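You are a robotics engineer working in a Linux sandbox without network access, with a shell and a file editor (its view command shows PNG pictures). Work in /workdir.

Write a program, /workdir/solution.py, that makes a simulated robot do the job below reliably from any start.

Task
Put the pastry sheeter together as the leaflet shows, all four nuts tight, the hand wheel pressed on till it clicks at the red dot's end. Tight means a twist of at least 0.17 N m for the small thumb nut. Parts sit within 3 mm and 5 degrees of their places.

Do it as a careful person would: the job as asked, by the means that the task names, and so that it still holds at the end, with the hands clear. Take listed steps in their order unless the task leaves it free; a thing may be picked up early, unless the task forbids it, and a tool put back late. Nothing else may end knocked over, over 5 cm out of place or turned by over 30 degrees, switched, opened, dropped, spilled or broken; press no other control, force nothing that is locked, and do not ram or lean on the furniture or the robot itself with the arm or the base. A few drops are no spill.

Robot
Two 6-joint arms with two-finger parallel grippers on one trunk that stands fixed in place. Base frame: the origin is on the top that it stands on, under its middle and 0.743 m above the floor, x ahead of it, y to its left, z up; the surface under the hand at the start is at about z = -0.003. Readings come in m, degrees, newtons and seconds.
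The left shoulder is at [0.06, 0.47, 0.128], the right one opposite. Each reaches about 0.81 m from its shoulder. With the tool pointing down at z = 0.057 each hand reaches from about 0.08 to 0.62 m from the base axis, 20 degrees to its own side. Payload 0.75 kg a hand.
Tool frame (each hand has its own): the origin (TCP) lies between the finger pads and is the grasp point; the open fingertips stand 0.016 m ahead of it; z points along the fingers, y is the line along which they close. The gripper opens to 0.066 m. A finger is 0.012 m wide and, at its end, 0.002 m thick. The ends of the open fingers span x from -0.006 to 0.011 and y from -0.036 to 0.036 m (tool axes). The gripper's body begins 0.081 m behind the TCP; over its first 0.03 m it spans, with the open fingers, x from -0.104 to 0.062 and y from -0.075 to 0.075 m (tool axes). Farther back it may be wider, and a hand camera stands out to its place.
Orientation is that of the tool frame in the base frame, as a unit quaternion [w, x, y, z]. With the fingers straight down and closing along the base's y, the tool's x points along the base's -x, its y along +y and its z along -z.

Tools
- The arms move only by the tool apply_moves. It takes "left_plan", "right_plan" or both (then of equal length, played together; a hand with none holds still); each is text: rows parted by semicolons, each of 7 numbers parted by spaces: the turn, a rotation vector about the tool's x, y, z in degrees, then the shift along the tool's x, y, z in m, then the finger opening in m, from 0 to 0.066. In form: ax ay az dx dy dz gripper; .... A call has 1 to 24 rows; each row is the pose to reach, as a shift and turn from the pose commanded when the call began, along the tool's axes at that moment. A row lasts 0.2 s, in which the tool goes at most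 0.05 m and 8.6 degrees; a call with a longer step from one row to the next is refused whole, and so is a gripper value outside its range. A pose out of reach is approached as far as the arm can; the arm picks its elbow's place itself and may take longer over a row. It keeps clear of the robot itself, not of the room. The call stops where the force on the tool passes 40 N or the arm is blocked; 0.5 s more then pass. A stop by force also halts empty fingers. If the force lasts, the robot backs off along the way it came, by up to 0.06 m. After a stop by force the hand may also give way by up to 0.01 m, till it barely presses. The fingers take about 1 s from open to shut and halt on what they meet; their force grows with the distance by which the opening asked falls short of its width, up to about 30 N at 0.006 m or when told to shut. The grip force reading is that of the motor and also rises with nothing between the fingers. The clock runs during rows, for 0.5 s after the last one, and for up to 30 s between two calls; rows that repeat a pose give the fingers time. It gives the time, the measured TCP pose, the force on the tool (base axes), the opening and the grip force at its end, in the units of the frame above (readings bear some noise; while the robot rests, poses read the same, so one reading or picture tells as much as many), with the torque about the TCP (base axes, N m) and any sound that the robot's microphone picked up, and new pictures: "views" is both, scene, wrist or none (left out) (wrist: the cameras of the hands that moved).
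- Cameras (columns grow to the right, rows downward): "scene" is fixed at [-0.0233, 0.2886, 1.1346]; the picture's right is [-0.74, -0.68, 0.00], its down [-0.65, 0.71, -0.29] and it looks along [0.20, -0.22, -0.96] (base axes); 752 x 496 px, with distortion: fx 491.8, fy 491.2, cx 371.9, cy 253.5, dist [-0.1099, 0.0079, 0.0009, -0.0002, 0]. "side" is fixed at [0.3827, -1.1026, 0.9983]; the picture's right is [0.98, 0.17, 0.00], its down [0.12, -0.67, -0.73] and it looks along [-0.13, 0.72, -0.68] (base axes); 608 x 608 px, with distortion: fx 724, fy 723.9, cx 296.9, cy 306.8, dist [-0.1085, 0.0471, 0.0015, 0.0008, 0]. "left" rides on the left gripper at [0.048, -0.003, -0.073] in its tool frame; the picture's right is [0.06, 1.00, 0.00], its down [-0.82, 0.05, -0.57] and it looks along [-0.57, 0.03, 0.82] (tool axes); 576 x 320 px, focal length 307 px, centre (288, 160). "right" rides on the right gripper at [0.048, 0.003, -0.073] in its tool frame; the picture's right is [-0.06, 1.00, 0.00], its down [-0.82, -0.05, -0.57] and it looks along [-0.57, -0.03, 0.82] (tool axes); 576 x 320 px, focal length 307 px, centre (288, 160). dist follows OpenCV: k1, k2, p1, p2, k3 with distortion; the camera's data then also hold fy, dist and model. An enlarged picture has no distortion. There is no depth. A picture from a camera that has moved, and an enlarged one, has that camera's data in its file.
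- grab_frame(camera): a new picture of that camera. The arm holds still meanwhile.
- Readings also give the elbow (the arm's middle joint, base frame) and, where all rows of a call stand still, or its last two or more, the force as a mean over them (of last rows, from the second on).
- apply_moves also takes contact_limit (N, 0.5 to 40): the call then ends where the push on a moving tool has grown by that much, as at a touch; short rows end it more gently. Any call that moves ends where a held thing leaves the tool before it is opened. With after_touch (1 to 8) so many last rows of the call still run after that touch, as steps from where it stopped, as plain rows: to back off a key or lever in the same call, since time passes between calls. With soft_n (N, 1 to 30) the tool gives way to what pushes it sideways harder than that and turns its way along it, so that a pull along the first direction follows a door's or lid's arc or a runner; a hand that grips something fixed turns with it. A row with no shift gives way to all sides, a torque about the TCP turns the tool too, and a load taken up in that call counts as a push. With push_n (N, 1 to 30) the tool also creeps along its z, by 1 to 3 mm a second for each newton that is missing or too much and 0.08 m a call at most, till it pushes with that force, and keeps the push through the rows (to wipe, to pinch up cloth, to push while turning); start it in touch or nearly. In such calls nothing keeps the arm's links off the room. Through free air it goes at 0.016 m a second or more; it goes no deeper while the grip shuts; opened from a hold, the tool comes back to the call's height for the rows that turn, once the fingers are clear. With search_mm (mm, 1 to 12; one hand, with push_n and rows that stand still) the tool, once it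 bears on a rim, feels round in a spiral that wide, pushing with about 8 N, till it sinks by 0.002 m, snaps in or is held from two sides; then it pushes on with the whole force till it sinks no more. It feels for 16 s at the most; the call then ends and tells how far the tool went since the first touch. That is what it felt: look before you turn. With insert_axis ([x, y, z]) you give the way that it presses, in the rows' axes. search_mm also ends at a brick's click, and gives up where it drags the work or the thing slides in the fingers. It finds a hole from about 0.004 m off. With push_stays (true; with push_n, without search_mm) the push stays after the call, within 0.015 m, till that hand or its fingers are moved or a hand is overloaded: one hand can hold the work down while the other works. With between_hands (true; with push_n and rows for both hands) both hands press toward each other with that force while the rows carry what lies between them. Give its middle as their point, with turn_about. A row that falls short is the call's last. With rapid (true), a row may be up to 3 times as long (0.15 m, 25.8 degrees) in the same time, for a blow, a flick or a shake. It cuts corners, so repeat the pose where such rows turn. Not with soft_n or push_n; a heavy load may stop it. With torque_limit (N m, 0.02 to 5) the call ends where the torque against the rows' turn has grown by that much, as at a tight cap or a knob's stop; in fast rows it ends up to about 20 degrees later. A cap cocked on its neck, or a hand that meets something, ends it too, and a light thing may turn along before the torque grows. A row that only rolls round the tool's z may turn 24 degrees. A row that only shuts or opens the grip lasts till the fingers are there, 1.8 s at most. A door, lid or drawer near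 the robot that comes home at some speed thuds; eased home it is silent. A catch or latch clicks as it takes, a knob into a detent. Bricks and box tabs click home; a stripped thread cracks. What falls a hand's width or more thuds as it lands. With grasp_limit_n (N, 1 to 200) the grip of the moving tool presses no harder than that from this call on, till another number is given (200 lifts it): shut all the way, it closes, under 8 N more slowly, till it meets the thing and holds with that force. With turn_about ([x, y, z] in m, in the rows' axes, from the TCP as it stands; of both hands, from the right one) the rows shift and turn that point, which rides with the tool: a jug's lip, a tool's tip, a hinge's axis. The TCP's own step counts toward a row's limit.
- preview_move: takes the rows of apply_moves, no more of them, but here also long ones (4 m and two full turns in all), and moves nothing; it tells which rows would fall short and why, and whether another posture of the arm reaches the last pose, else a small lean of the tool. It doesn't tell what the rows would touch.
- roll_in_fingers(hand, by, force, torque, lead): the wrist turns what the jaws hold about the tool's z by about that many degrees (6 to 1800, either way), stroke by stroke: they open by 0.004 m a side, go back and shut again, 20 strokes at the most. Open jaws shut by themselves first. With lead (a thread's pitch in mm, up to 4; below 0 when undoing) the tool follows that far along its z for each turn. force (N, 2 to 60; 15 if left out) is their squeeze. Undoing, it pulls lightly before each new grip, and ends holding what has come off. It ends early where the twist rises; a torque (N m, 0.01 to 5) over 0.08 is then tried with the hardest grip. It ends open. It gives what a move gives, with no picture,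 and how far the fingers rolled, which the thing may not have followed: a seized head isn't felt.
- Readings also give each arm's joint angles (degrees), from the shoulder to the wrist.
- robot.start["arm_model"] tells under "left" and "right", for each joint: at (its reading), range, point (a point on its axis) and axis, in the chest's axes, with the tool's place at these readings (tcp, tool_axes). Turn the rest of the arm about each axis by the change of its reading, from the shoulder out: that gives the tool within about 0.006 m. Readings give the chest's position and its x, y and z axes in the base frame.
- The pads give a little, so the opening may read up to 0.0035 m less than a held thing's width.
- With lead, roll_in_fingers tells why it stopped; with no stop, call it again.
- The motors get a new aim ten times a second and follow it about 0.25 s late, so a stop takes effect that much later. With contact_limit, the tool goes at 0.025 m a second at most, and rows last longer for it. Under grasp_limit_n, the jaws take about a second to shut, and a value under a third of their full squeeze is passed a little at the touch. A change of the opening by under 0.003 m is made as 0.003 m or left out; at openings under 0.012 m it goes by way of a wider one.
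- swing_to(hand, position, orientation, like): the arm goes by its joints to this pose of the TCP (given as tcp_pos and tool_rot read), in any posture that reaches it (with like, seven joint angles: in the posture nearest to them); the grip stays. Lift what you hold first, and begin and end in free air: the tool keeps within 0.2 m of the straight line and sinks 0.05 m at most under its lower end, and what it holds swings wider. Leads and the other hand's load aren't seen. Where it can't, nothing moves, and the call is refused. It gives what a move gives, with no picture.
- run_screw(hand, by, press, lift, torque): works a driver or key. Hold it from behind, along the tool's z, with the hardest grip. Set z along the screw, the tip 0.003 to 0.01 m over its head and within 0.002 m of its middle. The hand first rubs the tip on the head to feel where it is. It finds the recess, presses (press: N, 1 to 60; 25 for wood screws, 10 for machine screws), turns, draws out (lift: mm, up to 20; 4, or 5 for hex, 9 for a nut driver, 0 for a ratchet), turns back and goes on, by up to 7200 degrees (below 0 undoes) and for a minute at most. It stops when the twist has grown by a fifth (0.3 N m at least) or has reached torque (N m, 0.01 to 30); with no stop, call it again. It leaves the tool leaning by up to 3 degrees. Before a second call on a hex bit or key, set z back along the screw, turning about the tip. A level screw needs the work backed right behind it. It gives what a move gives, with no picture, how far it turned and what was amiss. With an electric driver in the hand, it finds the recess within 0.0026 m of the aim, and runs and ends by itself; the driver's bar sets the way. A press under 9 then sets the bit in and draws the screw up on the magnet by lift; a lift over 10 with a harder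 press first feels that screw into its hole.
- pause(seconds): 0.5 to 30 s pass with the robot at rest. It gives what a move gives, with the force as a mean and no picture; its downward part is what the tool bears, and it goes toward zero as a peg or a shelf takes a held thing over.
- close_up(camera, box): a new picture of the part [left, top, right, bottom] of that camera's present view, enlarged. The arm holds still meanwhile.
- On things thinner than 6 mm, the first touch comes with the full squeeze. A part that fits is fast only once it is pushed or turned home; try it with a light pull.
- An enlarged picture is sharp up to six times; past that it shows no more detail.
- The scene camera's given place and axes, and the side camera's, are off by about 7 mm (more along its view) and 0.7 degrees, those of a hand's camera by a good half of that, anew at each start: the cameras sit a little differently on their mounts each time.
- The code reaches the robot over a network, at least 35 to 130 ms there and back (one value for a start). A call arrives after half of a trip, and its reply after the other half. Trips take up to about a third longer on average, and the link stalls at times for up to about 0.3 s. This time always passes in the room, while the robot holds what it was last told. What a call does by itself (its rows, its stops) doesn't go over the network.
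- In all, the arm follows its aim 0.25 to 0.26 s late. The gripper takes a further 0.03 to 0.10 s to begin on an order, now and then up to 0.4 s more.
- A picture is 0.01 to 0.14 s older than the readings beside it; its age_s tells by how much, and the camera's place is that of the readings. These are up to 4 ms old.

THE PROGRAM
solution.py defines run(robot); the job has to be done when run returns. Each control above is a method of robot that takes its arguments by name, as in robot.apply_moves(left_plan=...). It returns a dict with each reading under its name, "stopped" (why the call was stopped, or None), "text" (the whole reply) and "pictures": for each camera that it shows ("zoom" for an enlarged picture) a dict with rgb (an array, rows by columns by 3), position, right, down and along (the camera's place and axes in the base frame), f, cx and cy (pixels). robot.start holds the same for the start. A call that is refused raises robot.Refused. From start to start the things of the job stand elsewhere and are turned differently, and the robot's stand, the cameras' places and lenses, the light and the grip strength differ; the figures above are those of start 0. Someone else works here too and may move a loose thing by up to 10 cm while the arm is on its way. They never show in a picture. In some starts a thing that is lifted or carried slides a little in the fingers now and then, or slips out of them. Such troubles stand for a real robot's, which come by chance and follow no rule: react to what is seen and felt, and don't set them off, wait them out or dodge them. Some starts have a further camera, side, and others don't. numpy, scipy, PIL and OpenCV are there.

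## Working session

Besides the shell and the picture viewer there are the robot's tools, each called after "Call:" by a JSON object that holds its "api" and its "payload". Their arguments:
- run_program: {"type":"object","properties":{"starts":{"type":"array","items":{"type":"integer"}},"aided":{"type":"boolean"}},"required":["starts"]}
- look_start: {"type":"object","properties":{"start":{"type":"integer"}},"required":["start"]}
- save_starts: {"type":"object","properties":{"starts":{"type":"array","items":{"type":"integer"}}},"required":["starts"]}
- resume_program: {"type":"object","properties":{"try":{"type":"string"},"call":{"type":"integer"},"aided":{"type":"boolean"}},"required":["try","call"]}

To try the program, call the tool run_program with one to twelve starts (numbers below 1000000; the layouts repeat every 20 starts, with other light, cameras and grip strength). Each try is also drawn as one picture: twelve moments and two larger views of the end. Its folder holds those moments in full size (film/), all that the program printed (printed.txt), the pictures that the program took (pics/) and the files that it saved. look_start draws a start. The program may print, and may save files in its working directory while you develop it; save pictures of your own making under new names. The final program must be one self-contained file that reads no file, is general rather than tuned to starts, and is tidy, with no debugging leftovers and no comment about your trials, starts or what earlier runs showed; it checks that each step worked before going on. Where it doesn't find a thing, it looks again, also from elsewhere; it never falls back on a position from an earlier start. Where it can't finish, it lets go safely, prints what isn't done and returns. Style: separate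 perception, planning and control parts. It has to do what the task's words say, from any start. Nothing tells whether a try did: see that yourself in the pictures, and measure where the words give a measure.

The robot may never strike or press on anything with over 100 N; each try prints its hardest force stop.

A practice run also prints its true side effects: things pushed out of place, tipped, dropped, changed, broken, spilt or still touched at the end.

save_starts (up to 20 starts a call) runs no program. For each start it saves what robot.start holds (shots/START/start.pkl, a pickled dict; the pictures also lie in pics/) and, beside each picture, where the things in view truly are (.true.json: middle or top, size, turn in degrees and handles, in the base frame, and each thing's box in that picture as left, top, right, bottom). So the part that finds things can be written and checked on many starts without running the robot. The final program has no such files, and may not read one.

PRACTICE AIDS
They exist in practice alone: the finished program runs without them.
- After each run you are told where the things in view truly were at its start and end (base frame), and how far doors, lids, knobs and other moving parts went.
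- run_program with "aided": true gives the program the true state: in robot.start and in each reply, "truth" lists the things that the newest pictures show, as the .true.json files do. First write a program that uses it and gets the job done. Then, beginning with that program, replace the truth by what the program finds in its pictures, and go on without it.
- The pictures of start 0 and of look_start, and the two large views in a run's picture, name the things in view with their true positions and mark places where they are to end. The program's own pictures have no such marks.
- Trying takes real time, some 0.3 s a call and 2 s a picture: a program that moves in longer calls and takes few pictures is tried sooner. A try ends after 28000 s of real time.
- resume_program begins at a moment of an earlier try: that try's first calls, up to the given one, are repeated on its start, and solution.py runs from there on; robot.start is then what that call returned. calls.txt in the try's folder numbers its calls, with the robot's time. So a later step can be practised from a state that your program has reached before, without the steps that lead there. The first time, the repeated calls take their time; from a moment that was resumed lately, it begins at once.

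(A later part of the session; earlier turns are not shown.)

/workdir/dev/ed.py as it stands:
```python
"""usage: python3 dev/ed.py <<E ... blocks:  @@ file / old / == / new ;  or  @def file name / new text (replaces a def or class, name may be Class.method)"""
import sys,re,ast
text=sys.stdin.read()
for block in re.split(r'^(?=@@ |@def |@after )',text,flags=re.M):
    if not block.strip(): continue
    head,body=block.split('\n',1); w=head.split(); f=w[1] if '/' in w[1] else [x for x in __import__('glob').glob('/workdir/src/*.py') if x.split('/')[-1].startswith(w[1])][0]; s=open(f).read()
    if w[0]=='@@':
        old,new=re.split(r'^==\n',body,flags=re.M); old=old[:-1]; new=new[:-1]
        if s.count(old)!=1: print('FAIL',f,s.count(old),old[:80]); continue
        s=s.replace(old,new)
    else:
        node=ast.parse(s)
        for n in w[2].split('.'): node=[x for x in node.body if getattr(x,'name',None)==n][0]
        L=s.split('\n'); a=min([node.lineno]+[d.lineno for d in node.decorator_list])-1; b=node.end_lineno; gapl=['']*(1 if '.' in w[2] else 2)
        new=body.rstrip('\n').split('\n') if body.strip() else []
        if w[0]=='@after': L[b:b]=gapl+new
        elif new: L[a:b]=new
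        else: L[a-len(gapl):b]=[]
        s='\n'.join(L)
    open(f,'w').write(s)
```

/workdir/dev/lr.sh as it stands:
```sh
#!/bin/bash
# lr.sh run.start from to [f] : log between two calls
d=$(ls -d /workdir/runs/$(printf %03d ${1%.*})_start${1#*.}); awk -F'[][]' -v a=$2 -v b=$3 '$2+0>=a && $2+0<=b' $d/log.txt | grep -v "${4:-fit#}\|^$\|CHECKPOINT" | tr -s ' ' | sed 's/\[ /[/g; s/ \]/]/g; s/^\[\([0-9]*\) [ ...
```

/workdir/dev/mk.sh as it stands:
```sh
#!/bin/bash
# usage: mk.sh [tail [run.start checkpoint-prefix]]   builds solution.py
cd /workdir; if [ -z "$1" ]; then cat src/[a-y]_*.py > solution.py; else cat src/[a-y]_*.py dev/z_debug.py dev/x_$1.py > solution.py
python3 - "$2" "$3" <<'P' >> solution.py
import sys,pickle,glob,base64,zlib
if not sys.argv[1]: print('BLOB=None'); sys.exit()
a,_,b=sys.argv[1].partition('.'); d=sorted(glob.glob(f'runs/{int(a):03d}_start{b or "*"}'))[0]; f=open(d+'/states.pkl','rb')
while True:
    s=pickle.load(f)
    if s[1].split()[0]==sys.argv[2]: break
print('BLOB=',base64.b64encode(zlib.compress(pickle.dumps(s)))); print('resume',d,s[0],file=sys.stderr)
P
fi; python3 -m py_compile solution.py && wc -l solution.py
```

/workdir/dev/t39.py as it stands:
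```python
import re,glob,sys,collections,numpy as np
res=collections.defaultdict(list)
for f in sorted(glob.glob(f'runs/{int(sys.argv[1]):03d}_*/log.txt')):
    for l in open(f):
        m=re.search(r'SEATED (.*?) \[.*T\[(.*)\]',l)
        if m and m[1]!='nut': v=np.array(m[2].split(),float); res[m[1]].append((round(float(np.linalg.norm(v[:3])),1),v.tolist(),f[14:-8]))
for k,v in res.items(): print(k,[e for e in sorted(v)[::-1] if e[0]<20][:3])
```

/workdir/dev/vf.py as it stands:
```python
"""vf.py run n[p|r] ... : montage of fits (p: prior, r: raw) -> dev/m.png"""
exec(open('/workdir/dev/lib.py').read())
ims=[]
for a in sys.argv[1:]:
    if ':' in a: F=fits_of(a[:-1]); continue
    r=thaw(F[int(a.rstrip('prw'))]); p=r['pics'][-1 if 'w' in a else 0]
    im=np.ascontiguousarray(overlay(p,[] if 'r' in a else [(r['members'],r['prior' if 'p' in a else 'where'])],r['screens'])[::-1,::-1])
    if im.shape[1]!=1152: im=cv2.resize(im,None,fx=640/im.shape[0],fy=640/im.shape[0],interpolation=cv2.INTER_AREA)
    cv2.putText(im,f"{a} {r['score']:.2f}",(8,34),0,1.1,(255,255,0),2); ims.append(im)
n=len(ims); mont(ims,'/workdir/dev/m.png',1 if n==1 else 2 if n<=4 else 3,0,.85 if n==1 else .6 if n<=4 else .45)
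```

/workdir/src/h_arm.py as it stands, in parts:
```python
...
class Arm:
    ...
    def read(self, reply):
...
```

```bash
cd /workdir && dev/lr.sh 56.67 196 260 xxx | grep "fit#.* pan" | tail -4; python3 dev/vf.py 56.57: 768 769 56.67: 193 192; sed -n 125,400p src/i_hand.py
```

```text
251 fit#190 pan s=.54/.58 n=105 st=1.7 [.35 .23 -.39 1.25 -.67 -.57]
251 fit#191 pan s=.53/.57 n=117 st=.9 [.22 -.34 -.8 .39 -1.24 -1.09]
255 fit#192 pan s=.51/.57 n=135 st=1.9 [-.25 .1 -.89 1.77 -4.14 -4.8]
255 fit#193 pan s=.41/.31 n=196 st=2.7 [-1.62 -.1 -.44 -2.24 3.09 -1.74]
    def post_watch(self, way, play):
        """Brings the other hand to where it sees the held part well at these poses in the frame."""
        arm, world = self.arm, self.world
        picture = self.check_hold()
        scenes = [(self.frame @ T @ self.twin, arm.bodies(self.tool_for(T), 0.03)) for T in way]
        known = self.hold_doubt + spread(0.2, 0.4) + self.frame_doubt(picture, way[-1] @ self.twin)
        tool = lookout(Room(world, margin=0.01), self.other, picture, arm.held.shape, scenes, UNITS * play, known)
        if tool is None:
            raise Setback("the other hand finds no place to watch from")
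        self.other.travel(Room(world, more=arm.bodies()), tool)
        self.watch = Watch(self.eyes, self.other)

    def frame_doubt(self, picture, where):
        """What this hand's view of the frame leaves open of the load's pose, once that is here in the frame."""
        arm = self.arm
        view = picture.taken_from(where @ inverse(arm.hold) @ arm.mount)
        drawing = Drawing(view, self.world.assembly(), SAME, fingers_in(view, arm) + [(arm.held.shape, where, 0.0)])
        prior = carried(where, spread(0.8, 3))
        return carried(inverse(where), np.linalg.inv(drawing.firmness(SAME) + np.linalg.inv(prior)))

    def in_the_way(self):
        return [(hand_at(self.arm.width), inverse(self.frame) @ self.arm.tool, 1.5 * MM)]

    def measure(self, millimetres=1.2):
        """Where the held part is in the frame, by both hands' cameras.

        Either it sits in the fingers as before, or it has slipped as one of the cameras
        suggests; the account that suits both pictures best is taken."""
        arm, own = self.arm, self.own_view()
        frame = self.eyes.sight_frame(arm, [own.picture.taken_from(arm.tool @ arm.mount)], self.frame, millimetres)
        tool = inverse(frame.where) @ arm.tool
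        side = self.watch.look(arm.held, tool @ arm.hold, [(hand_at(arm.width), tool, 1.5 * MM)])
        watched = functools.partial(side.refine, origin=tool, unsure=spread(0.1, 0.15) + carried(
            inverse(tool @ arm.hold), 2 * frame.covariance))
        stayed = watched(Belief(arm.hold, self.hold_doubt + spread(0.15, 0.08)), spread(1, 1.5))
        stayed.score += own.refine(Belief(stayed.where, spread(0.1, 0.1))).score + 0.06
        best = max(stayed, watched(own.refine(*self.slipped())), key=lambda belief: belief.score)
        led = watched(*self.slipped())
        if led.score > 0.3 and max(np.divide(gap(led.where, best.where), (1 * MM, 2))) > 1:
            checked = own.refine(Belief(led.where, 2 * led.doubt + spread(0.3, 0.3)))
            best = max(best, watched(checked), key=lambda belief: belief.score)
        arm.hold, self.hold_doubt, self.hold_score = best.where, best.doubt, best.score / 2
        where = tool @ arm.hold @ from_step(best.rest)
        self.frame = arm.tool @ arm.hold @ inverse(where)
        return where

    def tool_for(self, goal):
        return self.frame @ goal @ self.twin @ inverse(self.arm.hold)

    def bring(self, goal, pace=0.005, **options):
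        """Moves the held part to a pose in the frame; gives by how much it is off."""
        self.arm.move(self.tool_for(goal), pace=pace, **options)
        return to_step(inverse(goal) @ self.measure() @ inverse(self.twin)) / UNITS

    def steer(self, goal, play, **options):
        for index in range(3):
            if (np.abs(self.bring(goal, **options)) < np.multiply(play, 1 + 0.3 * index)).all():
                return

    def back_out(self):
        """Takes the held part out by the way that it came; gives the setback."""
        self.arm.move(*map(self.tool_for, self.way[::-1]), pace=0.004, touching=True)
        return Setback(f"the {self.arm.held.kind} does not go into its place")

    def lower(self, top, end):
        """Lowers the held part; gives by how much it is off in the end.

        Where a corner catches on a rim, the part is eased off and aimed a little the other way."""
        def lowered(depth, pace):
            aside = np.clip(-np.mean(misses, 0), -1.5, 1.5) * (MM, MM, 0)
            return self.bring(between(top, end, depth / length) @ shift(aside), pace, touching=True)

        length, levers = gap(top, end)[0] / MM, np.ptp(self.arm.held.shape.points, axis=0)[[1, 0]] / (2 * MM)
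        depth, misses = 0.0, [np.zeros(3)]
        for _ in range(24):
            aim = min(depth + (15 if depth > 6 else 7), length)
            error = lowered(aim, 0.003)
            if (np.abs(error[:5]) > (12, 7, 7, 6, 6)).any():
                break
            reached = aim - error[5]
            if reached > length - 2 or (aim == length and reached > max(12, length - 6)):
                return error
            reached -= np.abs(error[:2]) @ levers * DEG
            if reached > min(aim - 4, max(depth + 3, 8)):
                depth, misses = reached, misses if reached < 6 else misses[:1]
            else:
                depth, misses = reached - 3, misses + [error[3:]]
                lowered(depth, 0.005)
        raise self.back_out()

    def line_up(self, step, further=()):
        """Brings the held part to just clear of its seat; gives that pose."""
        part = PARTS[step.thing.kind]
        self.frame, self.twin = self.world.frame.where, step.twin
        self.way = [step.where @ self.world.kit.sized(T) for T in part.way]
        self.arm.travel(self.room(), self.tool_for(self.way[0]))
        self.post_watch(self.way + [step.where @ T for T in (part.short_by(step.drop), *further)], part.play)
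        self.measure(2.5)
        for goal in self.way[:-1]:
            self.steer(goal, np.multiply(part.play, 1.5) + 1)
        self.steer(self.way[-1], part.play)
        if self.hold_score < 0.4 and len(self.world.mishaps) < 3:
            raise Askew(f"the {step.thing.kind} sits askew in the fingers")
        return self.way[-1]

    def leave(self, where):
        """Lets go of the part, which now sits here in the frame."""
        self.arm.held.where = where
        self.world.seated.append(self.arm.held)
        self.arm.let_go(5 * MM)

    def drop_in(self, step):
        arm, thing, seat = self.arm, step.thing, step.where @ step.twin
        top, end = self.line_up(step), step.where @ PARTS[thing.kind].short_by(step.drop)
        if np.abs(self.lower(top, end)[3:5]).max() > 1 and not step.drop:
            self.steer(end, (30, 30, 2, 0.9, 0.9, 30), pace=0.002, touching=True)
        self.leave(seat)
        arm.move(raised(self.hand, arm.tool, gap(top, end)[0] + 0.02), pace=0.01)
        arm.set_fingers(WIDEST)
        return (self.watch.examine(thing, seat_beliefs(seat, step.drop), self.in_the_way())
                and self.world.kit.is_home(thing, step.where))

    def perch(self, seat):
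        """Sets the nut on the tip of its stud with a little turn; gives its pose there."""
        tip = seat @ self.world.kit.sized(at(0, 0, STUD_TIP))
        for attempt in range(5):
            self.arm.move(self.tool_for(tip), pace=0.002, touching=True)
            error = self.bring(tip @ at(0, 0, -1.5, -25), 0.002, touching=True) - (0, 0, 0, 0, 0, 1.5)
            if (np.abs(error) < (4, 4, 180, 1.4, 1.4, 1 + 0.15 * attempt)).all():
                return tip
            if self.bring(tip @ at(0, 0, 7), 0.002, touching=True)[5] < -4.5:
                return tip      # the thread holds it already
            self.steer(self.way[-1], PARTS["nut"].play)
        raise self.back_out()

    def stroke(self, nut, span):
        return [self.tool_for(nut.where @ at(0, 0, -0.5, yaw)) for yaw in np.linspace(0, -span, int(span / 6.7) + 2)]

    def nearest(self, tools):
        return int(np.argmin([gap(self.arm.tool, T)[1] for T in tools]))

    def regrip(self, nut, span, look):
        """Turns the open fingers back round a nut, and shuts them on it."""
        arm, tools = self.arm, self.stroke(nut, span)
        arm.move(*tools[self.nearest(tools)::-1])
        for attempt in range(4):
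            if look or attempt:
                self.frame = self.eyes.sight_frame(arm, [self.eyes.hand_picture(arm)], self.frame, 1.2).where
            arm.settle(self.stroke(nut, span)[0], 1.8 * MM, 2)
            arm.set_fingers(0.0)
            if arm.width > arm.grip.width - 4 * MM:
                return
            arm.set_fingers(wider(arm.grip.width, 9 * MM))
        self.world.forget(nut)
        raise Setback("the nut is no longer on its stud")

    def twist(self, nut, span, torque):
        """One stroke on a nut; tells whether the twist rose to this torque."""
        arm, tools = self.arm, self.stroke(nut, span)
        stopped = arm.move(*tools[self.nearest(tools[:-1]) + 1:], touching=True, torque_limit=torque)
        arm.set_fingers(wider(arm.grip.width, 9 * MM))
        return "torque" in (stopped or "")

    def nut_height(self, nut, seat):
        """Looks how far a nut still has to go, in mm."""
        self.watch.examine(nut, [Belief(nut.where, spread(0.5, (0.4, 0.4, 1.8)))], self.in_the_way())
        height = max(0, (nut.where - seat)[2, 3] / MM)
        nut.where = seat @ at(0, 0, height)
        return height

    def run_down(self, nut, seat, span):
        """Turns a nut stroke by stroke; tells whether it has come down on its seat."""
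        stalls = 0
        for count in range(int(2.2 * 360 * STUD_TIP / PITCH / span)):
            stalls = stalls + 1 if self.twist(nut, span, 0.14) else 0
            nut.where = nut.where @ at(0, 0, -0.9 * PITCH * span / 360 * (not stalls))
            look = stalls or count % int(600 / span) == 0
            is_down = look and self.nut_height(nut, seat) < min(1.2 * stalls, 3)
            self.regrip(nut, span, look)
            if is_down:
                return True
        return False

    def tighten(self, nut, span):
        for torque in TIGHTENING:
            if self.twist(nut, min(span, 60), torque):
                return True
            self.regrip(nut, span, False)
        return False

    def screw_on(self, step):
        arm, nut, seat, span = self.arm, step.thing, step.where, step.span
        self.line_up(step, [turn(EZ, -span / 2), turn(EZ, -span)])
        nut.where, arm.held = self.perch(seat), None
        self.world.seated.append(nut)
        if self.run_down(nut, seat, span):
            nut.where = seat
            nut.fast = self.tighten(nut, span)
        arm.set_fingers(wider(arm.grip.width, 9 * MM))
        arm.move(backed_off(self.hand, arm.tool, 0.04))
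        return nut.fast

    def click_on(self, seat):
        """Presses the wheel home. It is held off its middle, so the push slants toward the bore lest it jam."""
        arm, first = self.arm, self.tool_for(seat)
        for newtons in (26, 32, 36):
            if arm.clicks or gap(self.tool_for(seat), first)[1] > 9:
                return
            self.steer(seat @ at(1, 0, 0), (30, 1.5, 1.5, 2, 1.2, 1.2), pace=0.002, touching=True)
            aside = unit(moved(inverse(self.frame @ seat) @ arm.tool, 0.6 * FINGERTIP) * (0, 1, 1))
            arm.press(-self.frame[:3, 0], -newtons * self.frame[:3, :3] @ (EX + 0.65 * aside), 15 * MM)
            self.measure(2.5)

    def enter(self, top, seat):
        """Starts the wheel on its shaft with a light push; tells whether that has worked."""
        inward = -self.frame[:3, 0]
        for newtons in (5, 7, 9):
            self.arm.move(self.tool_for(seat @ at(7, 0, 0)), pace=0.002, touching=True)
            self.arm.press(inward, newtons * inward, 4 * MM)
            if (inverse(seat) @ self.measure(2.5))[0, 3] < 9.5 * MM * self.world.kit.scale:
                return True
            self.steer(top, PARTS["wheel"].play)
        return False

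    def slide_on(self, step):
        arm, wheel = self.arm, step.thing
        arm.clicks = 0
        if self.enter(self.line_up(step), step.where):
            hold = arm.hold
            self.click_on(step.where)
            arm.hold = hold
        if not arm.clicks:
            raise self.back_out()
        wheel.fast, tool = True, self.tool_for(step.where)
        self.leave(step.where @ step.twin)
        arm.move(tool, backed_off(self.hand, tool, 0.05), pace=0.006)
        return True

    def press_down(self, point, newtons, give):
        """Presses with shut fingers on a point of the assembly, which may give so far."""
        arm, self.frame = self.arm, self.world.frame.where
        tool = pressing_pose(self.room(), self.hand, moved(self.frame, point))[1]
        if tool is None:
            raise Setback("the hand does not get to where it should press")
        tool = inverse(self.frame) @ tool
        arm.set_fingers(0.0)
        arm.travel(self.room(), raised(self.hand, self.frame @ tool, 0.015))
        for millimetres in (2.5, 1.2):
            self.frame = self.eyes.sight_frame(arm, [self.eyes.hand_picture(arm)], self.frame, millimetres).where
            arm.settle(self.frame @ tool, 1.5 * MM)
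        self.rebound, arm.clicks = shift(0.01 * EZ) @ arm.tool, 0
        arm.move(shift(-6 * MM * EZ) @ arm.tool, pace=0.002, touching=True)
        arm.press(-EZ, -newtons * EZ, give + 3 * MM)

    def seat(self, step):
        """Puts the held part into its seat; tells whether it is plainly home."""
        return {"nut": self.screw_on, "wheel": self.slide_on}.get(step.thing.kind, self.drop_in)(step)
```

View /workdir/dev/m.png

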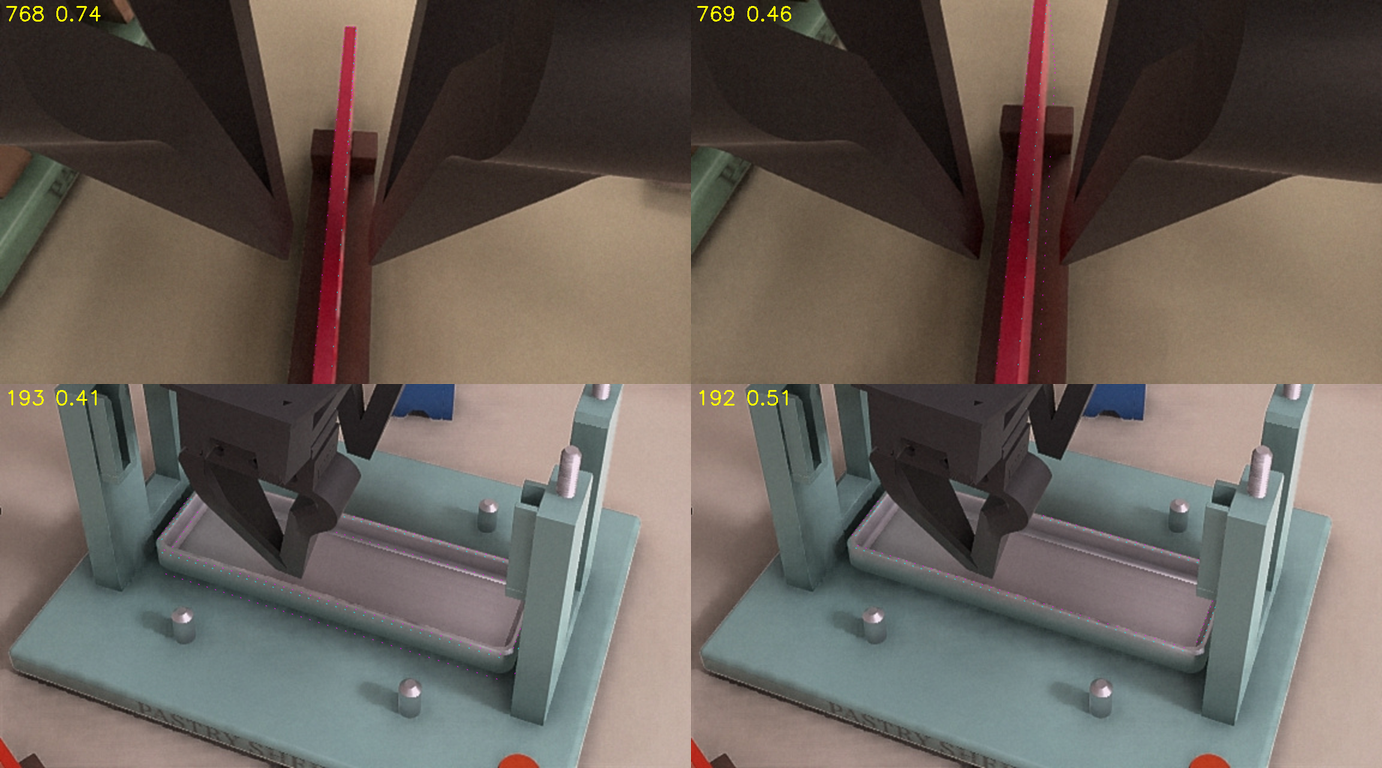

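```bash
cd /workdir && cat > dev/unused.py <<'E'
import ast,glob,collections,re
src=''.join(open(f).read() for f in sorted(glob.glob('/workdir/src/[a-y]_*.py'))); t=ast.parse(src)
use=collections.Counter()
for n in ast.walk(t):
    if isinstance(n,ast.Name) and isinstance(n.ctx,ast.Load): use[n.id]+=1
    if isinstance(n,ast.Attribute) and isinstance(n.ctx,ast.Load): use[n.attr]+=1
for n in ast.walk(t):
    if isinstance(n,(ast.FunctionDef,ast.ClassDef)) and not use[n.name] and not n.name.startswith('__'): print('def',n.name)
    if isinstance(n,ast.Name) and isinstance(n.ctx,ast.Store) and not use[n.id] and n.id!='_': print('name',n.id)
    if isinstance(n,ast.Attribute) and isinstance(n.ctx,ast.Store) and not use[n.attr]: print('attr',n.attr)
    if isinstance(n,(ast.Import,ast.ImportFrom)):
        for a in n.names:
            if not use[a.asname or a.name]: print('import',a.name)
    if isinstance(n,ast.FunctionDef):
        loads={m.id for m in ast.walk(n) if isinstance(m,ast.Name) and isinstance(m.ctx,ast.Load)}
        for m in ast.walk(n):
            if isinstance(m,ast.Name) and isinstance(m.ctx,ast.Store) and m.id not in loads and m.id!='_': print('local',n.name,m.id)
        for a in n.args.args:
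            if a.arg not in loads and a.arg!='self': print('arg',n.name,a.arg)
print(max(map(len,src.split('\n'))), sum(len(l)>120 for l in src.split('\n')))
E
python3 dev/unused.py; dev/mk.sh go; rm -rf runs/0[0-4]*/pics; du -sh runs
```

```text
def aligning
def wrapped
def run
128 14
3362 solution.py
9.9G	runs
```

```bash
cd /workdir && grep -ln "aligning\|wrapped" dev/z_debug.py dev/lib.py dev/t39.py dev/t42.py dev/t14.py; cat src/a_geom.py; grep -n ".\{121,\}" src/*.py | cut -c1-60
```

```text
"""Assembles the pastry sheeter with two arms.

The joints are too soft and their readings too far off for blind moves, so every
pick and every fit is steered by the hand cameras: a wire model of each thing is
laid over the picture, and the arm moves till the model stands where it should.

Parts of this file: geometry, shapes, perception, planning, control, the job.
"""
import contextlib
import copy
import functools
import itertools
import math
import re
from dataclasses import dataclass, replace

import cv2
import numpy as np
from scipy.optimize import least_squares
from scipy.spatial import ConvexHull
from scipy.spatial.transform import Rotation

# =============================================================================
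# Geometry
# =============================================================================

MM = 0.001
DEG = np.pi / 180
EX, EY, EZ = np.eye(3)
SAME = np.eye(4)
HANDS = ("left", "right")
OTHER = {"left": "right", "right": "left"}


def unit(v):
    v = np.asarray(v, float)
    return v / np.maximum(np.linalg.norm(v, axis=-1, keepdims=True), 1e-12)


def rotation(vector):
    return cv2.Rodrigues(np.asarray(vector, float))[0]


def rotation_vector(matrix):
    return Rotation.from_matrix(matrix[:3, :3]).as_rotvec()


def pose(matrix=None, place=(0, 0, 0)):
    result = SAME.copy()
    result[:3, 3] = place
    if matrix is not None:
        result[:3, :3] = matrix
    return result


def shift(vector):
    return pose(place=vector)


def turn(axis, degrees, about=(0, 0, 0)):
    matrix = rotation(np.multiply(axis, degrees * DEG))
    return pose(matrix, about - matrix @ about)


def inverse(T):
    return pose(T[:3, :3].T, -T[:3, :3].T @ T[:3, 3])


def moved(T, points):
    return np.asarray(points) @ T[:3, :3].T + T[:3, 3]


def from_step(step):
    """The pose of six numbers: a rotation vector, then a shift."""
    return pose(rotation(step[:3]), step[3:])


def to_step(T):
    return np.r_[rotation_vector(T), T[:3, 3]]


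def gap(A, B):
    """How far two poses lie apart, in m and in degrees."""
    step = to_step(inverse(A) @ B)
    return np.linalg.norm(step[3:]), np.linalg.norm(step[:3]) / DEG


def between(A, B, share):
    return A @ from_step(share * to_step(inverse(A) @ B))


def cross_matrix(v):
    return np.array([[0, -v[2], v[1]], [v[2], 0, -v[0]], [-v[1], v[0], 0]])


def adjoint(T):
    """Carries a small step from the axes of T into the axes that T is given in."""
    R = T[:3, :3]
    return np.block([[R, np.zeros((3, 3))], [cross_matrix(T[:3, 3]) @ R, R]])


def spread(degrees, millimetres):
    """The covariance of a step with these standard deviations."""
    return np.diag(np.r_[np.ones(3) * degrees * DEG, np.ones(3) * millimetres * MM] ** 2)


def carried(T, covariance):
    return adjoint(T) @ covariance @ adjoint(T).T


def heading(vector):
    return np.arctan2(vector[1], vector[0]) / DEG


def angle_between(a, b):
    return math.acos(max(-1, min(1, a @ b / math.sqrt((a @ a) * (b @ b))))) / DEG


def aligning(a, b, about=(0, 0, 0)):
    """The least turn that brings direction a onto direction b."""
    return turn(unit(np.cross(a, b)), angle_between(a, b), about)


def levelled(seen, like):
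    """A pose as seen from above, with the height and the tilt of another."""
    matrix = seen[:3, :3] @ like[:3, :3].T
    yaw = heading((matrix[0, 0] + matrix[1, 1], matrix[1, 0] - matrix[0, 1]))
    return pose(turn(EZ, yaw)[:3, :3] @ like[:3, :3], (*seen[:2, 3], like[2, 3]))


def spun(poses, step, span=360, axis=EZ):
    return [turn(axis, angle) @ T for T in poses for angle in np.arange(0, span, step)]


def wrapped(degrees):
    return (degrees + 180) % 360 - 180


src/c_rkit.py:201:        self.outward, self.extent = np.arr
src/c_rkit.py:230:        return self.room_round(thing) > -e
src/f_eyes.py:32:    return int(np.argmax([max((face @ twin)
src/f_eyes.py:266:        for (side, T), (length, end) in it
src/g_plan.py:44:        return np.any([shape.hides(moved(in
src/g_plan.py:306:            tool = self.world.frame.where 
src/g_plan.py:315:                *(nearness_cost(self.room.
src/g_plan.py:332:            costs[index] += nearness_cost(
src/g_plan.py:366:                options += [(cost + 0.1 * 
src/g_plan.py:377:            free = (T for T in tries if np
src/g_plan.py:399:            lengths[np.ix_(rows[other], ro
src/h_arm.py:92:            reply = self.robot.swing_to(hand
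src/k_job.py:29:            tips = [moved(arm.tool, corners[
src/k_job.py:296:                + [f"a {thing.kind} is not 
```

```bash
cd /workdir && python3 dev/ed.py <<'E'
@def a_geom aligning
@def a_geom wrapped
E
tail -8 src/a_geom.py | cat -A | tail -8; dev/mk.sh go; python3 dev/unused.py
```

```text
    yaw = heading((matrix[0, 0] + matrix[1, 1], matrix[1, 0] - matrix[0, 1]))$
    return pose(turn(EZ, yaw)[:3, :3] @ like[:3, :3], (*seen[:2, 3], like[2, 3]))$
$
$
def spun(poses, step, span=360, axis=EZ):$
    return [turn(axis, angle) @ T for T in poses for angle in np.arange(0, span, step)]$
$
$
3353 solution.py
def run
128 14
```

Call:
{"api": "run_program", "payload": {"starts": [76,77,78,79,80,88,89,91,92,72], "aided": true}}

```text
start 76: the program ran to its end; ended at 2842 s after 1649 calls; force stops 0; side effects: none; picture: runs/057_start76/film.png
truly, at the start (base frame, m): sheeter frame middle [0.334, 0.002, 0.057], turned -91.0 degrees; flour pan middle [0.47, -0.057, 0.0], turned 90.0 degrees; brass bearing middle [0.218, -0.283, 0.002], turned -131.0 degrees; brass bearing middle [0.14, -0.203, 0.002], turned 63.0 degrees; blue gap block middle [0.139, -0.299, 0.013], turned -51.0 degrees; blue gap block middle [0.332, -0.422, 0.013], turned -105.0 degrees; black bearing middle [0.333, -0.184, 0.006], turned -167.0 degrees; black bearing middle [0.276, -0.174, 0.006], turned 106.0 degrees; steel drive roller middle [0.194, 0.287, 0.017], turned -10.0 degrees; white upper roller middle [0.262, 0.285, 0.017], turned -10.0 degrees; clamp bar middle [0.448, -0.2, -0.001], turned 3.0 degrees; feed board middle [0.464, 0.283, 0.018], turned -140.0 degrees; clamp bar middle [0.372, -0.52, -0.001], turned 137.0 degrees; feed board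 middle [0.597, 0.371, 0.018], turned 107.0 degrees; finger guard middle [0.213, -0.08, 0.017], turned -78.0 degrees; small thumb nut middle [0.365, -0.313, 0.002], turned 168.0 degrees
truly, at the end (base frame, m): sheeter frame middle [0.334, 0.002, 0.057], turned -91.0 degrees; flour pan middle [0.334, 0.002, 0.014], turned 89.0 degrees; brass bearing middle [0.335, 0.086, 0.032], turned 89.0 degrees; brass bearing middle [0.333, -0.083, 0.032], turned 89.0 degrees; blue gap block middle [0.335, 0.086, 0.06], turned -91.0 degrees; blue gap block middle [0.333, -0.082, 0.06], turned -90.0 degrees; black bearing middle [0.333, -0.082, 0.091], turned -91.0 degrees; black bearing middle [0.335, 0.086, 0.091], turned -91.0 degrees; steel drive roller middle [0.334, -0.007, 0.041], turned 179.0 degrees; white upper roller middle [0.334, 0.003, 0.079], turned 179.0 degrees; clamp bar middle [0.334, -0.082, 0.109], turned 89.0 degrees; feed board middle [0.286, 0.002, 0.032], turned 89.0 degrees; clamp bar middle [0.335, 0.085, 0.109], turned 89.0 degrees; feed board middle [0.382, 0.0, 0.032], turned 89.0 degrees; finger guard middle [0.303, 0.002, 0.086], turned 89.0 degrees; small thumb nut middle [0.307, -0.082, 0.122], turned 68.0 degrees
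The sheeter is put together.

start 77: the program ran to its end; ended at 2492 s after 1577 calls; force stops 0; side effects: none; picture: runs/057_start77/film.png
truly, at the start (base frame, m): sheeter frame middle [0.391, 0.054, 0.059], turned -78.0 degrees; flour pan middle [0.43, 0.345, 0.002], turned -129.0 degrees; brass bearing middle [0.474, -0.163, 0.004], turned 149.0 degrees; brass bearing middle [0.575, -0.375, 0.004], turned -110.0 degrees; blue gap block middle [0.21, -0.294, 0.015], turned -11.0 degrees; blue gap block middle [0.403, -0.127, 0.015], turned 18.0 degrees; black bearing middle [0.4, -0.2, 0.007], turned 30.0 degrees; black bearing middle [0.187, -0.035, 0.007], turned 90.0 degrees; steel drive roller middle [0.231, 0.359, 0.019], turned -12.0 degrees; white upper roller middle [0.301, 0.355, 0.019], turned 168.0 degrees; clamp bar middle [0.324, -0.158, 0.0], turned -165.0 degrees; feed board middle [0.641, 0.191, 0.02], turned -149.0 degrees; clamp bar middle [0.099, -0.056, 0.0], turned -171.0 degrees; feed board middle [0.569, 0.35, 0.02], turned 75.0 degrees; finger guard middle [0.199, 0.068, 0.019], turned -70.0 degrees; small thumb nut middle [0.235, -0.228, 0.003], turned -175.0 degrees
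truly, at the end (base frame, m): sheeter frame middle [0.391, 0.054, 0.059], turned -78.0 degrees; flour pan middle [0.391, 0.054, 0.016], turned 102.0 degrees; brass bearing middle [0.409, -0.028, 0.034], turned 102.0 degrees; brass bearing middle [0.373, 0.137, 0.034], turned 102.0 degrees; blue gap block middle [0.373, 0.137, 0.062], turned 102.0 degrees; blue gap block middle [0.408, -0.028, 0.062], turned 102.0 degrees; black bearing middle [0.408, -0.028, 0.094], turned -78.0 degrees; black bearing middle [0.373, 0.137, 0.094], turned 102.0 degrees; steel drive roller middle [0.392, 0.046, 0.043], turned 12.0 degrees; white upper roller middle [0.39, 0.055, 0.081], turned 12.0 degrees; clamp bar middle [0.408, -0.029, 0.112], turned 102.0 degrees; feed board middle [0.344, 0.045, 0.034], turned -78.0 degrees; clamp bar middle [0.373, 0.137, 0.112], turned -78.0 degrees; feed board middle [0.438, 0.064, 0.034], turned -78.0 degrees; finger guard middle [0.361, 0.047, 0.088], turned 102.0 degrees; small thumb nut middle [0.348, 0.131, 0.124], turned -25.0 degrees
The sheeter is put together.

start 78: the program ran to its end; ended at 2566 s after 1559 calls; force stops 0; side effects: none; picture: runs/057_start78/film.png
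truly, at the start (base frame, m): sheeter frame middle [0.36, 0.089, 0.059], turned 90.0 degrees; flour pan middle [0.411, 0.291, 0.002], turned -103.0 degrees; brass bearing middle [0.227, -0.402, 0.004], turned -141.0 degrees; brass bearing middle [0.133, -0.123, 0.004], turned 47.0 degrees; blue gap block middle [0.282, -0.349, 0.015], turned -94.0 degrees; blue gap block middle [0.123, -0.021, 0.015], turned -20.0 degrees; black bearing middle [0.477, -0.138, 0.007], turned -19.0 degrees; black bearing middle [0.301, -0.193, 0.007], turned -51.0 degrees; steel drive roller middle [0.209, 0.337, 0.019], turned -32.0 degrees; white upper roller middle [0.272, 0.31, 0.019], turned -32.0 degrees; clamp bar middle [0.32, -0.104, 0.0], turned 131.0 degrees; feed board middle [0.549, 0.232, 0.02], turned -21.0 degrees; clamp bar middle [0.488, -0.036, 0.0], turned 167.0 degrees; feed board middle [0.542, 0.387, 0.02], turned 157.0 degrees; finger guard middle [0.197, 0.023, 0.018], turned -109.0 degrees; small thumb nut middle [0.298, -0.253, 0.003], turned 180.0 degrees
truly, at the end (base frame, m): sheeter frame middle [0.36, 0.088, 0.059], turned 90.0 degrees; flour pan middle [0.36, 0.088, 0.016], turned -90.0 degrees; brass bearing middle [0.361, 0.172, 0.034], turned 89.0 degrees; blue gap block middle [0.361, 0.171, 0.062], turned 90.0 degrees; black bearing middle [0.361, 0.172, 0.093], turned 90.0 degrees; steel drive roller middle [0.36, 0.097, 0.042], turned 179.0 degrees; white upper roller middle [0.361, 0.088, 0.081], turned 180.0 degrees; clamp bar middle [0.361, 0.171, 0.111], turned -90.0 degrees; feed board middle [0.312, 0.088, 0.034], turned -90.0 degrees; clamp bar middle [0.361, 0.004, 0.111], turned 90.0 degrees; feed board middle [0.409, 0.088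, 0.034], turned -90.0 degrees; finger guard middle [0.39, 0.089, 0.088], turned -90.0 degrees; small thumb nut middle [0.335, 0.172, 0.123], turned -3.0 degrees; small thumb nut middle [0.386, 0.004, 0.123], turned 51.0 degrees; small thumb nut middle [0.386, 0.172, 0.123], turned -153.0 degrees; small thumb nut middle [0.335, 0.004, 0.123], turned -5.0 degrees
The sheeter is put together.

start 79: the program ran to its end; ended at 2388 s after 1546 calls; force stops 0; side effects: none; picture: runs/057_start79/film.png
truly, at the start (base frame, m): sheeter frame middle [0.355, -0.035, 0.06], turned -5.0 degrees; flour pan middle [0.673, 0.363, 0.006], turned -131.0 degrees; brass bearing middle [0.41, -0.251, 0.008], turned 94.0 degrees; brass bearing middle [0.38, -0.18, 0.008], turned 63.0 degrees; blue gap block middle [0.119, -0.114, 0.018], turned -179.0 degrees; blue gap block middle [0.159, 0.045, 0.018], turned 169.0 degrees; black bearing middle [0.21, -0.287, 0.011], turned 155.0 degrees; black bearing middle [0.139, -0.042, 0.011], turned 147.0 degrees; steel drive roller middle [0.348, 0.2, 0.022], turned -33.0 degrees; white upper roller middle [0.407, 0.174, 0.022], turned -33.0 degrees; clamp bar middle [0.402, -0.363, 0.004], turned -3.0 degrees; feed board middle [0.559, 0.194, 0.023], turned -72.0 degrees; clamp bar middle [0.469, -0.189, 0.004], turned 165.0 degrees; feed board middle [0.451, 0.381, 0.023], turned -32.0 degrees; finger guard middle [0.224, 0.022, 0.022], turned -97.0 degrees; small thumb nut middle [0.313, -0.213, 0.007], turned 71.0 degrees
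truly, at the end (base frame, m): sheeter frame middle [0.353, -0.038, 0.06], turned -4.0 degrees; flour pan middle [0.353, -0.038, 0.019], turned -4.0 degrees; brass bearing middle [0.273, -0.032, 0.036], turned 176.0 degrees; brass bearing middle [0.433, -0.044, 0.036], turned 176.0 degrees; blue gap block middle [0.273, -0.032, 0.063], turned 176.0 degrees; blue gap block middle [0.432, -0.043, 0.063], turned 176.0 degrees; black bearing middle [0.432, -0.043, 0.093], turned -4.0 degrees; black bearing middle [0.273, -0.032, 0.093], turned 176.0 degrees; steel drive roller middle [0.361, -0.039, 0.044], turned -94.0 degrees; white upper roller middle [0.353, -0.038, 0.081], turned -94.0 degrees; clamp bar middle [0.273, -0.032, 0.11], turned -4.0 degrees; feed board middle [0.35, -0.083, 0.036], turned 176.0 degrees; clamp bar middle [0.432, -0.044, 0.11], turned 176.0 degrees; feed board middle [0.356, 0.008, 0.036], turned 176.0 degrees; finger guard middle [0.351, -0.067, 0.088], turned -4.0 degrees; small thumb nut middle [0.431, -0.067, 0.122], turned 72.0 degrees
The sheeter is put together.

start 80: the program ran to its end; ended at 2572 s after 1570 calls; force stops 0; side effects: none; picture: runs/057_start80/film.png
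truly, at the start (base frame, m): sheeter frame middle [0.304, 0.019, 0.057], turned 77.0 degrees; flour pan middle [0.368, 0.251, 0.003], turned 101.0 degrees; brass bearing middle [0.403, -0.157, 0.005], turned -148.0 degrees; brass bearing middle [0.226, -0.429, 0.005], turned -28.0 degrees; blue gap block middle [0.141, -0.154, 0.015], turned 168.0 degrees; blue gap block middle [0.263, -0.53, 0.015], turned 116.0 degrees; black bearing middle [0.543, -0.331, 0.008], turned 10.0 degrees; black bearing middle [0.407, -0.314, 0.008], turned 71.0 degrees; steel drive roller middle [0.111, 0.271, 0.019], turned -34.0 degrees; white upper roller middle [0.171, 0.242, 0.019], turned 146.0 degrees; clamp bar middle [0.307, -0.167, 0.002], turned -83.0 degrees; feed board middle [0.48, 0.247, 0.02], turned 91.0 degrees; clamp bar middle [0.461, -0.159, 0.002], turned -179.0 degrees; feed board middle [0.362, 0.475, 0.02], turned -165.0 degrees; finger guard middle [0.141, -0.023, 0.019], turned -101.0 degrees; small thumb nut middle [0.335, -0.232, 0.004], turned -125.0 degrees
truly, at the end (base frame, m): sheeter frame middle [0.306, 0.015, 0.057], turned 75.0 degrees; flour pan middle [0.306, 0.016, 0.016], turned 76.0 degrees; brass bearing middle [0.286, -0.062, 0.033], turned 75.0 degrees; blue gap block middle [0.286, -0.062, 0.06], turned -105.0 degrees; blue gap block middle [0.326, 0.092, 0.06], turned 76.0 degrees; black bearing middle [0.326, 0.092, 0.089], turned 75.0 degrees; black bearing middle [0.286, -0.062, 0.089], turned 75.0 degrees; steel drive roller middle [0.308, 0.023, 0.041], turned 166.0 degrees; white upper roller middle [0.306, 0.016, 0.078], turned -14.0 degrees; clamp bar middle [0.287, -0.061, 0.106], turned -104.0 degrees; feed board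 middle [0.35, 0.004, 0.033], turned -105.0 degrees; clamp bar middle [0.326, 0.092, 0.106], turned 76.0 degrees; feed board middle [0.262, 0.026, 0.033], turned 75.0 degrees; finger guard middle [0.334, 0.009, 0.084], turned 75.0 degrees; small thumb nut middle [0.35, 0.086, 0.119], turned 43.0 degrees; small thumb nut middle [0.263, -0.056, 0.119], turned 29.0 degrees
The sheeter is put together.

start 88: the program ran to its end; ended at 2396 s after 1482 calls; force stops 0; side effects: none; picture: runs/057_start88/film.png
truly, at the start (base frame, m): sheeter frame middle [0.371, -0.029, 0.063], turned -13.0 degrees; flour pan middle [0.373, 0.245, 0.003], turned -62.0 degrees; brass bearing middle [0.19, -0.52, 0.006], turned -58.0 degrees; brass bearing middle [0.394, -0.279, 0.006], turned -30.0 degrees; blue gap block middle [0.139, -0.157, 0.016], turned 169.0 degrees; blue gap block middle [0.024, -0.086, 0.016], turned 11.0 degrees; black bearing middle [0.249, -0.163, 0.009], turned -142.0 degrees; black bearing middle [0.426, -0.21, 0.009], turned -9.0 degrees; steel drive roller middle [0.155, 0.233, 0.021], turned 169.0 degrees; white upper roller middle [0.226, 0.23, 0.021], turned 169.0 degrees; clamp bar middle [0.287, -0.315, 0.001], turned -72.0 degrees; feed board middle [0.563, 0.269, 0.022], turned 36.0 degrees; clamp bar middle [0.484, -0.467, 0.001], turned 116.0 degrees; feed board middle [0.402, 0.427, 0.022], turned -56.0 degrees; finger guard middle [0.185, -0.035, 0.021], turned -93.0 degrees; small thumb nut middle [0.378, -0.212, 0.005], turned -100.0 degrees
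truly, at the end (base frame, m): sheeter frame middle [0.371, -0.029, 0.063], turned -13.0 degrees; flour pan middle [0.372, -0.029, 0.017], turned 167.0 degrees; brass bearing middle [0.285, -0.01, 0.036], turned -13.0 degrees; brass bearing middle [0.456, -0.05, 0.036], turned -13.0 degrees; blue gap block middle [0.456, -0.05, 0.066], turned 167.0 degrees; blue gap block middle [0.285, -0.01, 0.066], turned 167.0 degrees; black bearing middle [0.456, -0.05, 0.098], turned 167.0 degrees; black bearing middle [0.285, -0.01, 0.098], turned 167.0 degrees; steel drive roller middle [0.379, -0.032, 0.045], turned 77.0 degrees; white upper roller middle [0.371, -0.03, 0.085], turned 77.0 degrees; clamp bar middle [0.457, -0.049, 0.117], turned 167.0 degrees; feed board middle [0.383, 0.019, 0.037], turned 167.0 degrees; clamp bar middle [0.286, -0.01, 0.117], turned 167.0 degrees; feed board middle [0.359, -0.078, 0.037], turned -13.0 degrees; finger guard middle [0.364, -0.06, 0.093], turned -13.0 degrees; small thumb nut middle [0.292, 0.017, 0.13], turned 22.0 degrees
The sheeter is put together.

start 89: the program ran to its end; ended at 2659 s after 1656 calls; force stops 0; side effects: none; picture: runs/057_start89/film.png
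truly, at the start (base frame, m): sheeter frame middle [0.359, -0.01, 0.061], turned 7.0 degrees; flour pan middle [0.389, 0.402, -0.002], turned -65.0 degrees; brass bearing middle [0.266, -0.273, 0.001], turned -178.0 degrees; brass bearing middle [0.066, -0.159, 0.001], turned -79.0 degrees; blue gap block middle [0.334, -0.477, 0.012], turned 175.0 degrees; blue gap block middle [0.279, -0.359, 0.012], turned -23.0 degrees; black bearing middle [0.143, -0.095, 0.005], turned 149.0 degrees; black bearing middle [0.268, -0.159, 0.005], turned 150.0 degrees; steel drive roller middle [0.196, 0.267, 0.017], turned -142.0 degrees; white upper roller middle [0.247, 0.321, 0.017], turned -142.0 degrees; clamp bar middle [0.155, -0.223, -0.003], turned 52.0 degrees; feed board middle [0.484, 0.229, 0.018], turned -169.0 degrees; clamp bar middle [0.358, -0.181, -0.003], turned -59.0 degrees; feed board middle [0.534, 0.421, 0.018], turned 171.0 degrees; finger guard middle [0.183, 0.05, 0.017], turned -71.0 degrees; small thumb nut middle [0.439, -0.237, 0.0], turned -60.0 degrees
truly, at the end (base frame, m): sheeter frame middle [0.359, -0.01, 0.061], turned 7.0 degrees; flour pan middle [0.36, -0.01, 0.014], turned -173.0 degrees; brass bearing middle [0.45, 0.002, 0.034], turned -173.0 degrees; brass bearing middle [0.268, -0.021, 0.034], turned 7.0 degrees; blue gap block middle [0.268, -0.021, 0.064], turned -173.0 degrees; blue gap block middle [0.451, 0.002, 0.064], turned -173.0 degrees; black bearing middle [0.451, 0.002, 0.099], turned -173.0 degrees; black bearing middle [0.268, -0.022, 0.099], turned 7.0 degrees; steel drive roller middle [0.369, -0.009, 0.043], turned 97.0 degrees; white upper roller middle [0.359, -0.01, 0.085], turned 97.0 degrees; clamp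 bar middle [0.451, 0.002, 0.118], turned 9.0 degrees; feed board middle [0.367, -0.062, 0.034], turned -173.0 degrees; clamp bar middle [0.269, -0.022, 0.118], turned -173.0 degrees; feed board middle [0.352, 0.042, 0.034], turned 7.0 degrees; finger guard middle [0.364, -0.044, 0.093], turned -173.0 degrees; small thumb nut middle [0.447, 0.029, 0.132], turned -16.0 degrees
The sheeter is put together.

start 91: the program ran to its end; ended at 1374 s after 1009 calls; force stops 0; side effects: none; picture: runs/057_start91/film.png
truly, at the start (base frame, m): sheeter frame middle [0.336, -0.028, 0.052], turned 171.0 degrees; flour pan middle [0.35, 0.391, -0.004], turned -19.0 degrees; brass bearing middle [0.235, -0.141, -0.001], turned 164.0 degrees; brass bearing middle [0.403, -0.179, -0.001], turned 147.0 degrees; blue gap block middle [0.12, -0.197, 0.009], turned 7.0 degrees; blue gap block middle [0.44, -0.341, 0.009], turned 55.0 degrees; black bearing middle [0.321, -0.33, 0.002], turned -158.0 degrees; black bearing middle [0.187, -0.154, 0.002], turned -170.0 degrees; steel drive roller middle [0.145, 0.286, 0.013], turned 177.0 degrees; white upper roller middle [0.21, 0.292, 0.013], turned 177.0 degrees; clamp bar middle [0.065, -0.083, -0.005], turned 25.0 degrees; feed board middle [0.359, 0.149, 0.014], turned -151.0 degrees; clamp bar middle [0.071, -0.256, -0.005], turned 104.0 degrees; feed board middle [0.482, 0.355, 0.014], turned 74.0 degrees; finger guard middle [0.166, 0.084, 0.013], turned -76.0 degrees; small thumb nut middle [0.318, -0.218, -0.002], turned 21.0 degrees
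truly, at the end (base frame, m): sheeter frame middle [0.336, -0.028, 0.052], turned 171.0 degrees; flour pan middle [0.337, -0.027, 0.01], turned 171.0 degrees; brass bearing middle [0.255, -0.015, 0.027], turned 171.0 degrees; brass bearing middle [0.415, -0.04, 0.027], turned -9.0 degrees; blue gap block middle [0.416, -0.041, 0.054], turned 171.0 degrees; blue gap block middle [0.255, -0.015, 0.054], turned 171.0 degrees; black bearing middle [0.321, -0.33, 0.002], turned -158.0 degrees; black bearing middle [0.187, -0.154, 0.002], turned -170.0 degrees; steel drive roller middle [0.325, -0.026, 0.035], turned 81.0 degrees; white upper roller middle [0.207, 0.293, 0.013], turned 176.0 degrees; clamp bar middle [0.065, -0.083, -0.005], turned 25.0 degrees; feed board middle [0.359, 0.149, 0.014], turned -151.0 degrees; clamp bar middle [0.071, -0.256, -0.005], turned 104.0 degrees; feed board middle [0.482, 0.355, 0.014], turned 74.0 degrees; finger guard middle [0.166, 0.084, 0.013], turned -76.0 degrees; small thumb nut middle [0.318, -0.218, -0.002], turned 21.0 degrees
Stopped early: no white roller could be brought to its place.
Not done: 1 x white roller not fitted; 2 x black bearing not fitted; 2 x board not fitted; 1 x guard not fitted; 2 x bar not fitted; 4 x nut not fitted; 1 x wheel not fitted.

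start 92: the program ran to its end; ended at 2768 s after 1706 calls; force stops 0; side effects: none; picture: runs/057_start92/film.png
truly, at the start (base frame, m): sheeter frame middle [0.372, 0.032, 0.057], turned -90.0 degrees; flour pan middle [0.341, 0.281, 0.003], turned -104.0 degrees; brass bearing middle [0.397, -0.394, 0.005], turned -106.0 degrees; brass bearing middle [0.169, -0.122, 0.005], turned 27.0 degrees; blue gap block middle [0.224, -0.185, 0.015], turned 83.0 degrees; blue gap block middle [0.33, -0.563, 0.015], turned 149.0 degrees; black bearing middle [0.249, -0.1, 0.008], turned 148.0 degrees; black bearing middle [0.344, -0.413, 0.008], turned 1.0 degrees; steel drive roller middle [0.135, 0.247, 0.019], turned 174.0 degrees; white upper roller middle [0.196, 0.251, 0.019], turned -6.0 degrees; clamp bar middle [0.305, -0.203, 0.002], turned -17.0 degrees; feed board middle [0.568, 0.15, 0.02], turned 60.0 degrees; clamp bar middle [0.074, -0.295, 0.002], turned -67.0 degrees; feed board middle [0.653, 0.276, 0.02], turned 166.0 degrees; finger guard middle [0.212, 0.029, 0.019], turned -115.0 degrees; small thumb nut middle [0.367, -0.198, 0.005], turned 132.0 degrees
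truly, at the end (base frame, m): sheeter frame middle [0.372, 0.032, 0.057], turned -90.0 degrees; flour pan middle [0.372, 0.032, 0.016], turned -91.0 degrees; brass bearing middle [0.373, -0.047, 0.033], turned 90.0 degrees; brass bearing middle [0.372, 0.112, 0.033], turned -90.0 degrees; blue gap block middle [0.372, -0.047, 0.06], turned 90.0 degrees; blue gap block middle [0.373, 0.112, 0.06], turned -90.0 degrees; black bearing middle [0.373, 0.111, 0.089], turned 90.0 degrees; black bearing middle [0.372, -0.047, 0.089], turned -90.0 degrees; steel drive roller middle [0.373, 0.024, 0.041], turned 0.0 degrees; white upper roller middle [0.372, 0.033, 0.078], turned 0.0 degrees; clamp bar middle [0.372, -0.047, 0.106], turned 90.0 degrees; feed board middle [0.327, 0.032, 0.033], turned -90.0 degrees; clamp bar middle [0.372, 0.111, 0.106], turned -90.0 degrees; feed board middle [0.418, 0.032, 0.033], turned 89.0 degrees; finger guard middle [0.343, 0.032, 0.084], turned -90.0 degrees; small thumb nut middle [0.348, -0.047, 0.118], turned -156.0 degrees
The sheeter is put together.

start 72: the program ran to its end; ended at 2631 s after 1622 calls; force stops 0; side effects: none; picture: runs/057_start72/film.png
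truly, at the start (base frame, m): sheeter frame middle [0.372, 0.032, 0.057], turned -90.0 degrees; flour pan middle [0.341, 0.281, 0.003], turned -104.0 degrees; brass bearing middle [0.397, -0.394, 0.005], turned -106.0 degrees; brass bearing middle [0.169, -0.122, 0.005], turned 27.0 degrees; blue gap block middle [0.224, -0.185, 0.015], turned 83.0 degrees; blue gap block middle [0.33, -0.563, 0.015], turned 149.0 degrees; black bearing middle [0.249, -0.1, 0.008], turned 148.0 degrees; black bearing middle [0.344, -0.413, 0.008], turned 1.0 degrees; steel drive roller middle [0.135, 0.247, 0.019], turned 174.0 degrees; white upper roller middle [0.196, 0.251, 0.019], turned -6.0 degrees; clamp bar middle [0.305, -0.203, 0.002], turned -17.0 degrees; feed board middle [0.568, 0.15, 0.02], turned 60.0 degrees; clamp bar middle [0.074, -0.295, 0.002], turned -67.0 degrees; feed board middle [0.653, 0.276, 0.02], turned 166.0 degrees; finger guard middle [0.212, 0.029, 0.019], turned -115.0 degrees; small thumb nut middle [0.367, -0.198, 0.005], turned 132.0 degrees
truly, at the end (base frame, m): sheeter frame middle [0.372, 0.033, 0.057], turned -90.0 degrees; flour pan middle [0.373, 0.033, 0.016], turned -90.0 degrees; brass bearing middle [0.372, 0.112, 0.033], turned 90.0 degrees; brass bearing middle [0.373, -0.046, 0.033], turned 90.0 degrees; blue gap block middle [0.373, -0.047, 0.06], turned 91.0 degrees; blue gap block middle [0.372, 0.112, 0.06], turned -90.0 degrees; black bearing middle [0.373, -0.046, 0.089], turned 90.0 degrees; black bearing middle [0.372, 0.112, 0.089], turned 90.0 degrees; steel drive roller middle [0.372, 0.025, 0.041], turned -180.0 degrees; white upper roller middle [0.372, 0.034, 0.078], turned 0.0 degrees; clamp bar middle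 [0.373, -0.047, 0.106], turned 90.0 degrees; feed board middle [0.327, 0.033, 0.033], turned -90.0 degrees; clamp bar middle [0.371, 0.111, 0.106], turned -90.0 degrees; feed board middle [0.418, 0.033, 0.033], turned 90.0 degrees; finger guard middle [0.343, 0.033, 0.084], turned 90.0 degrees; small thumb nut middle [0.348, 0.112, 0.118], turned -94.0 degrees
The sheeter is put together.
```

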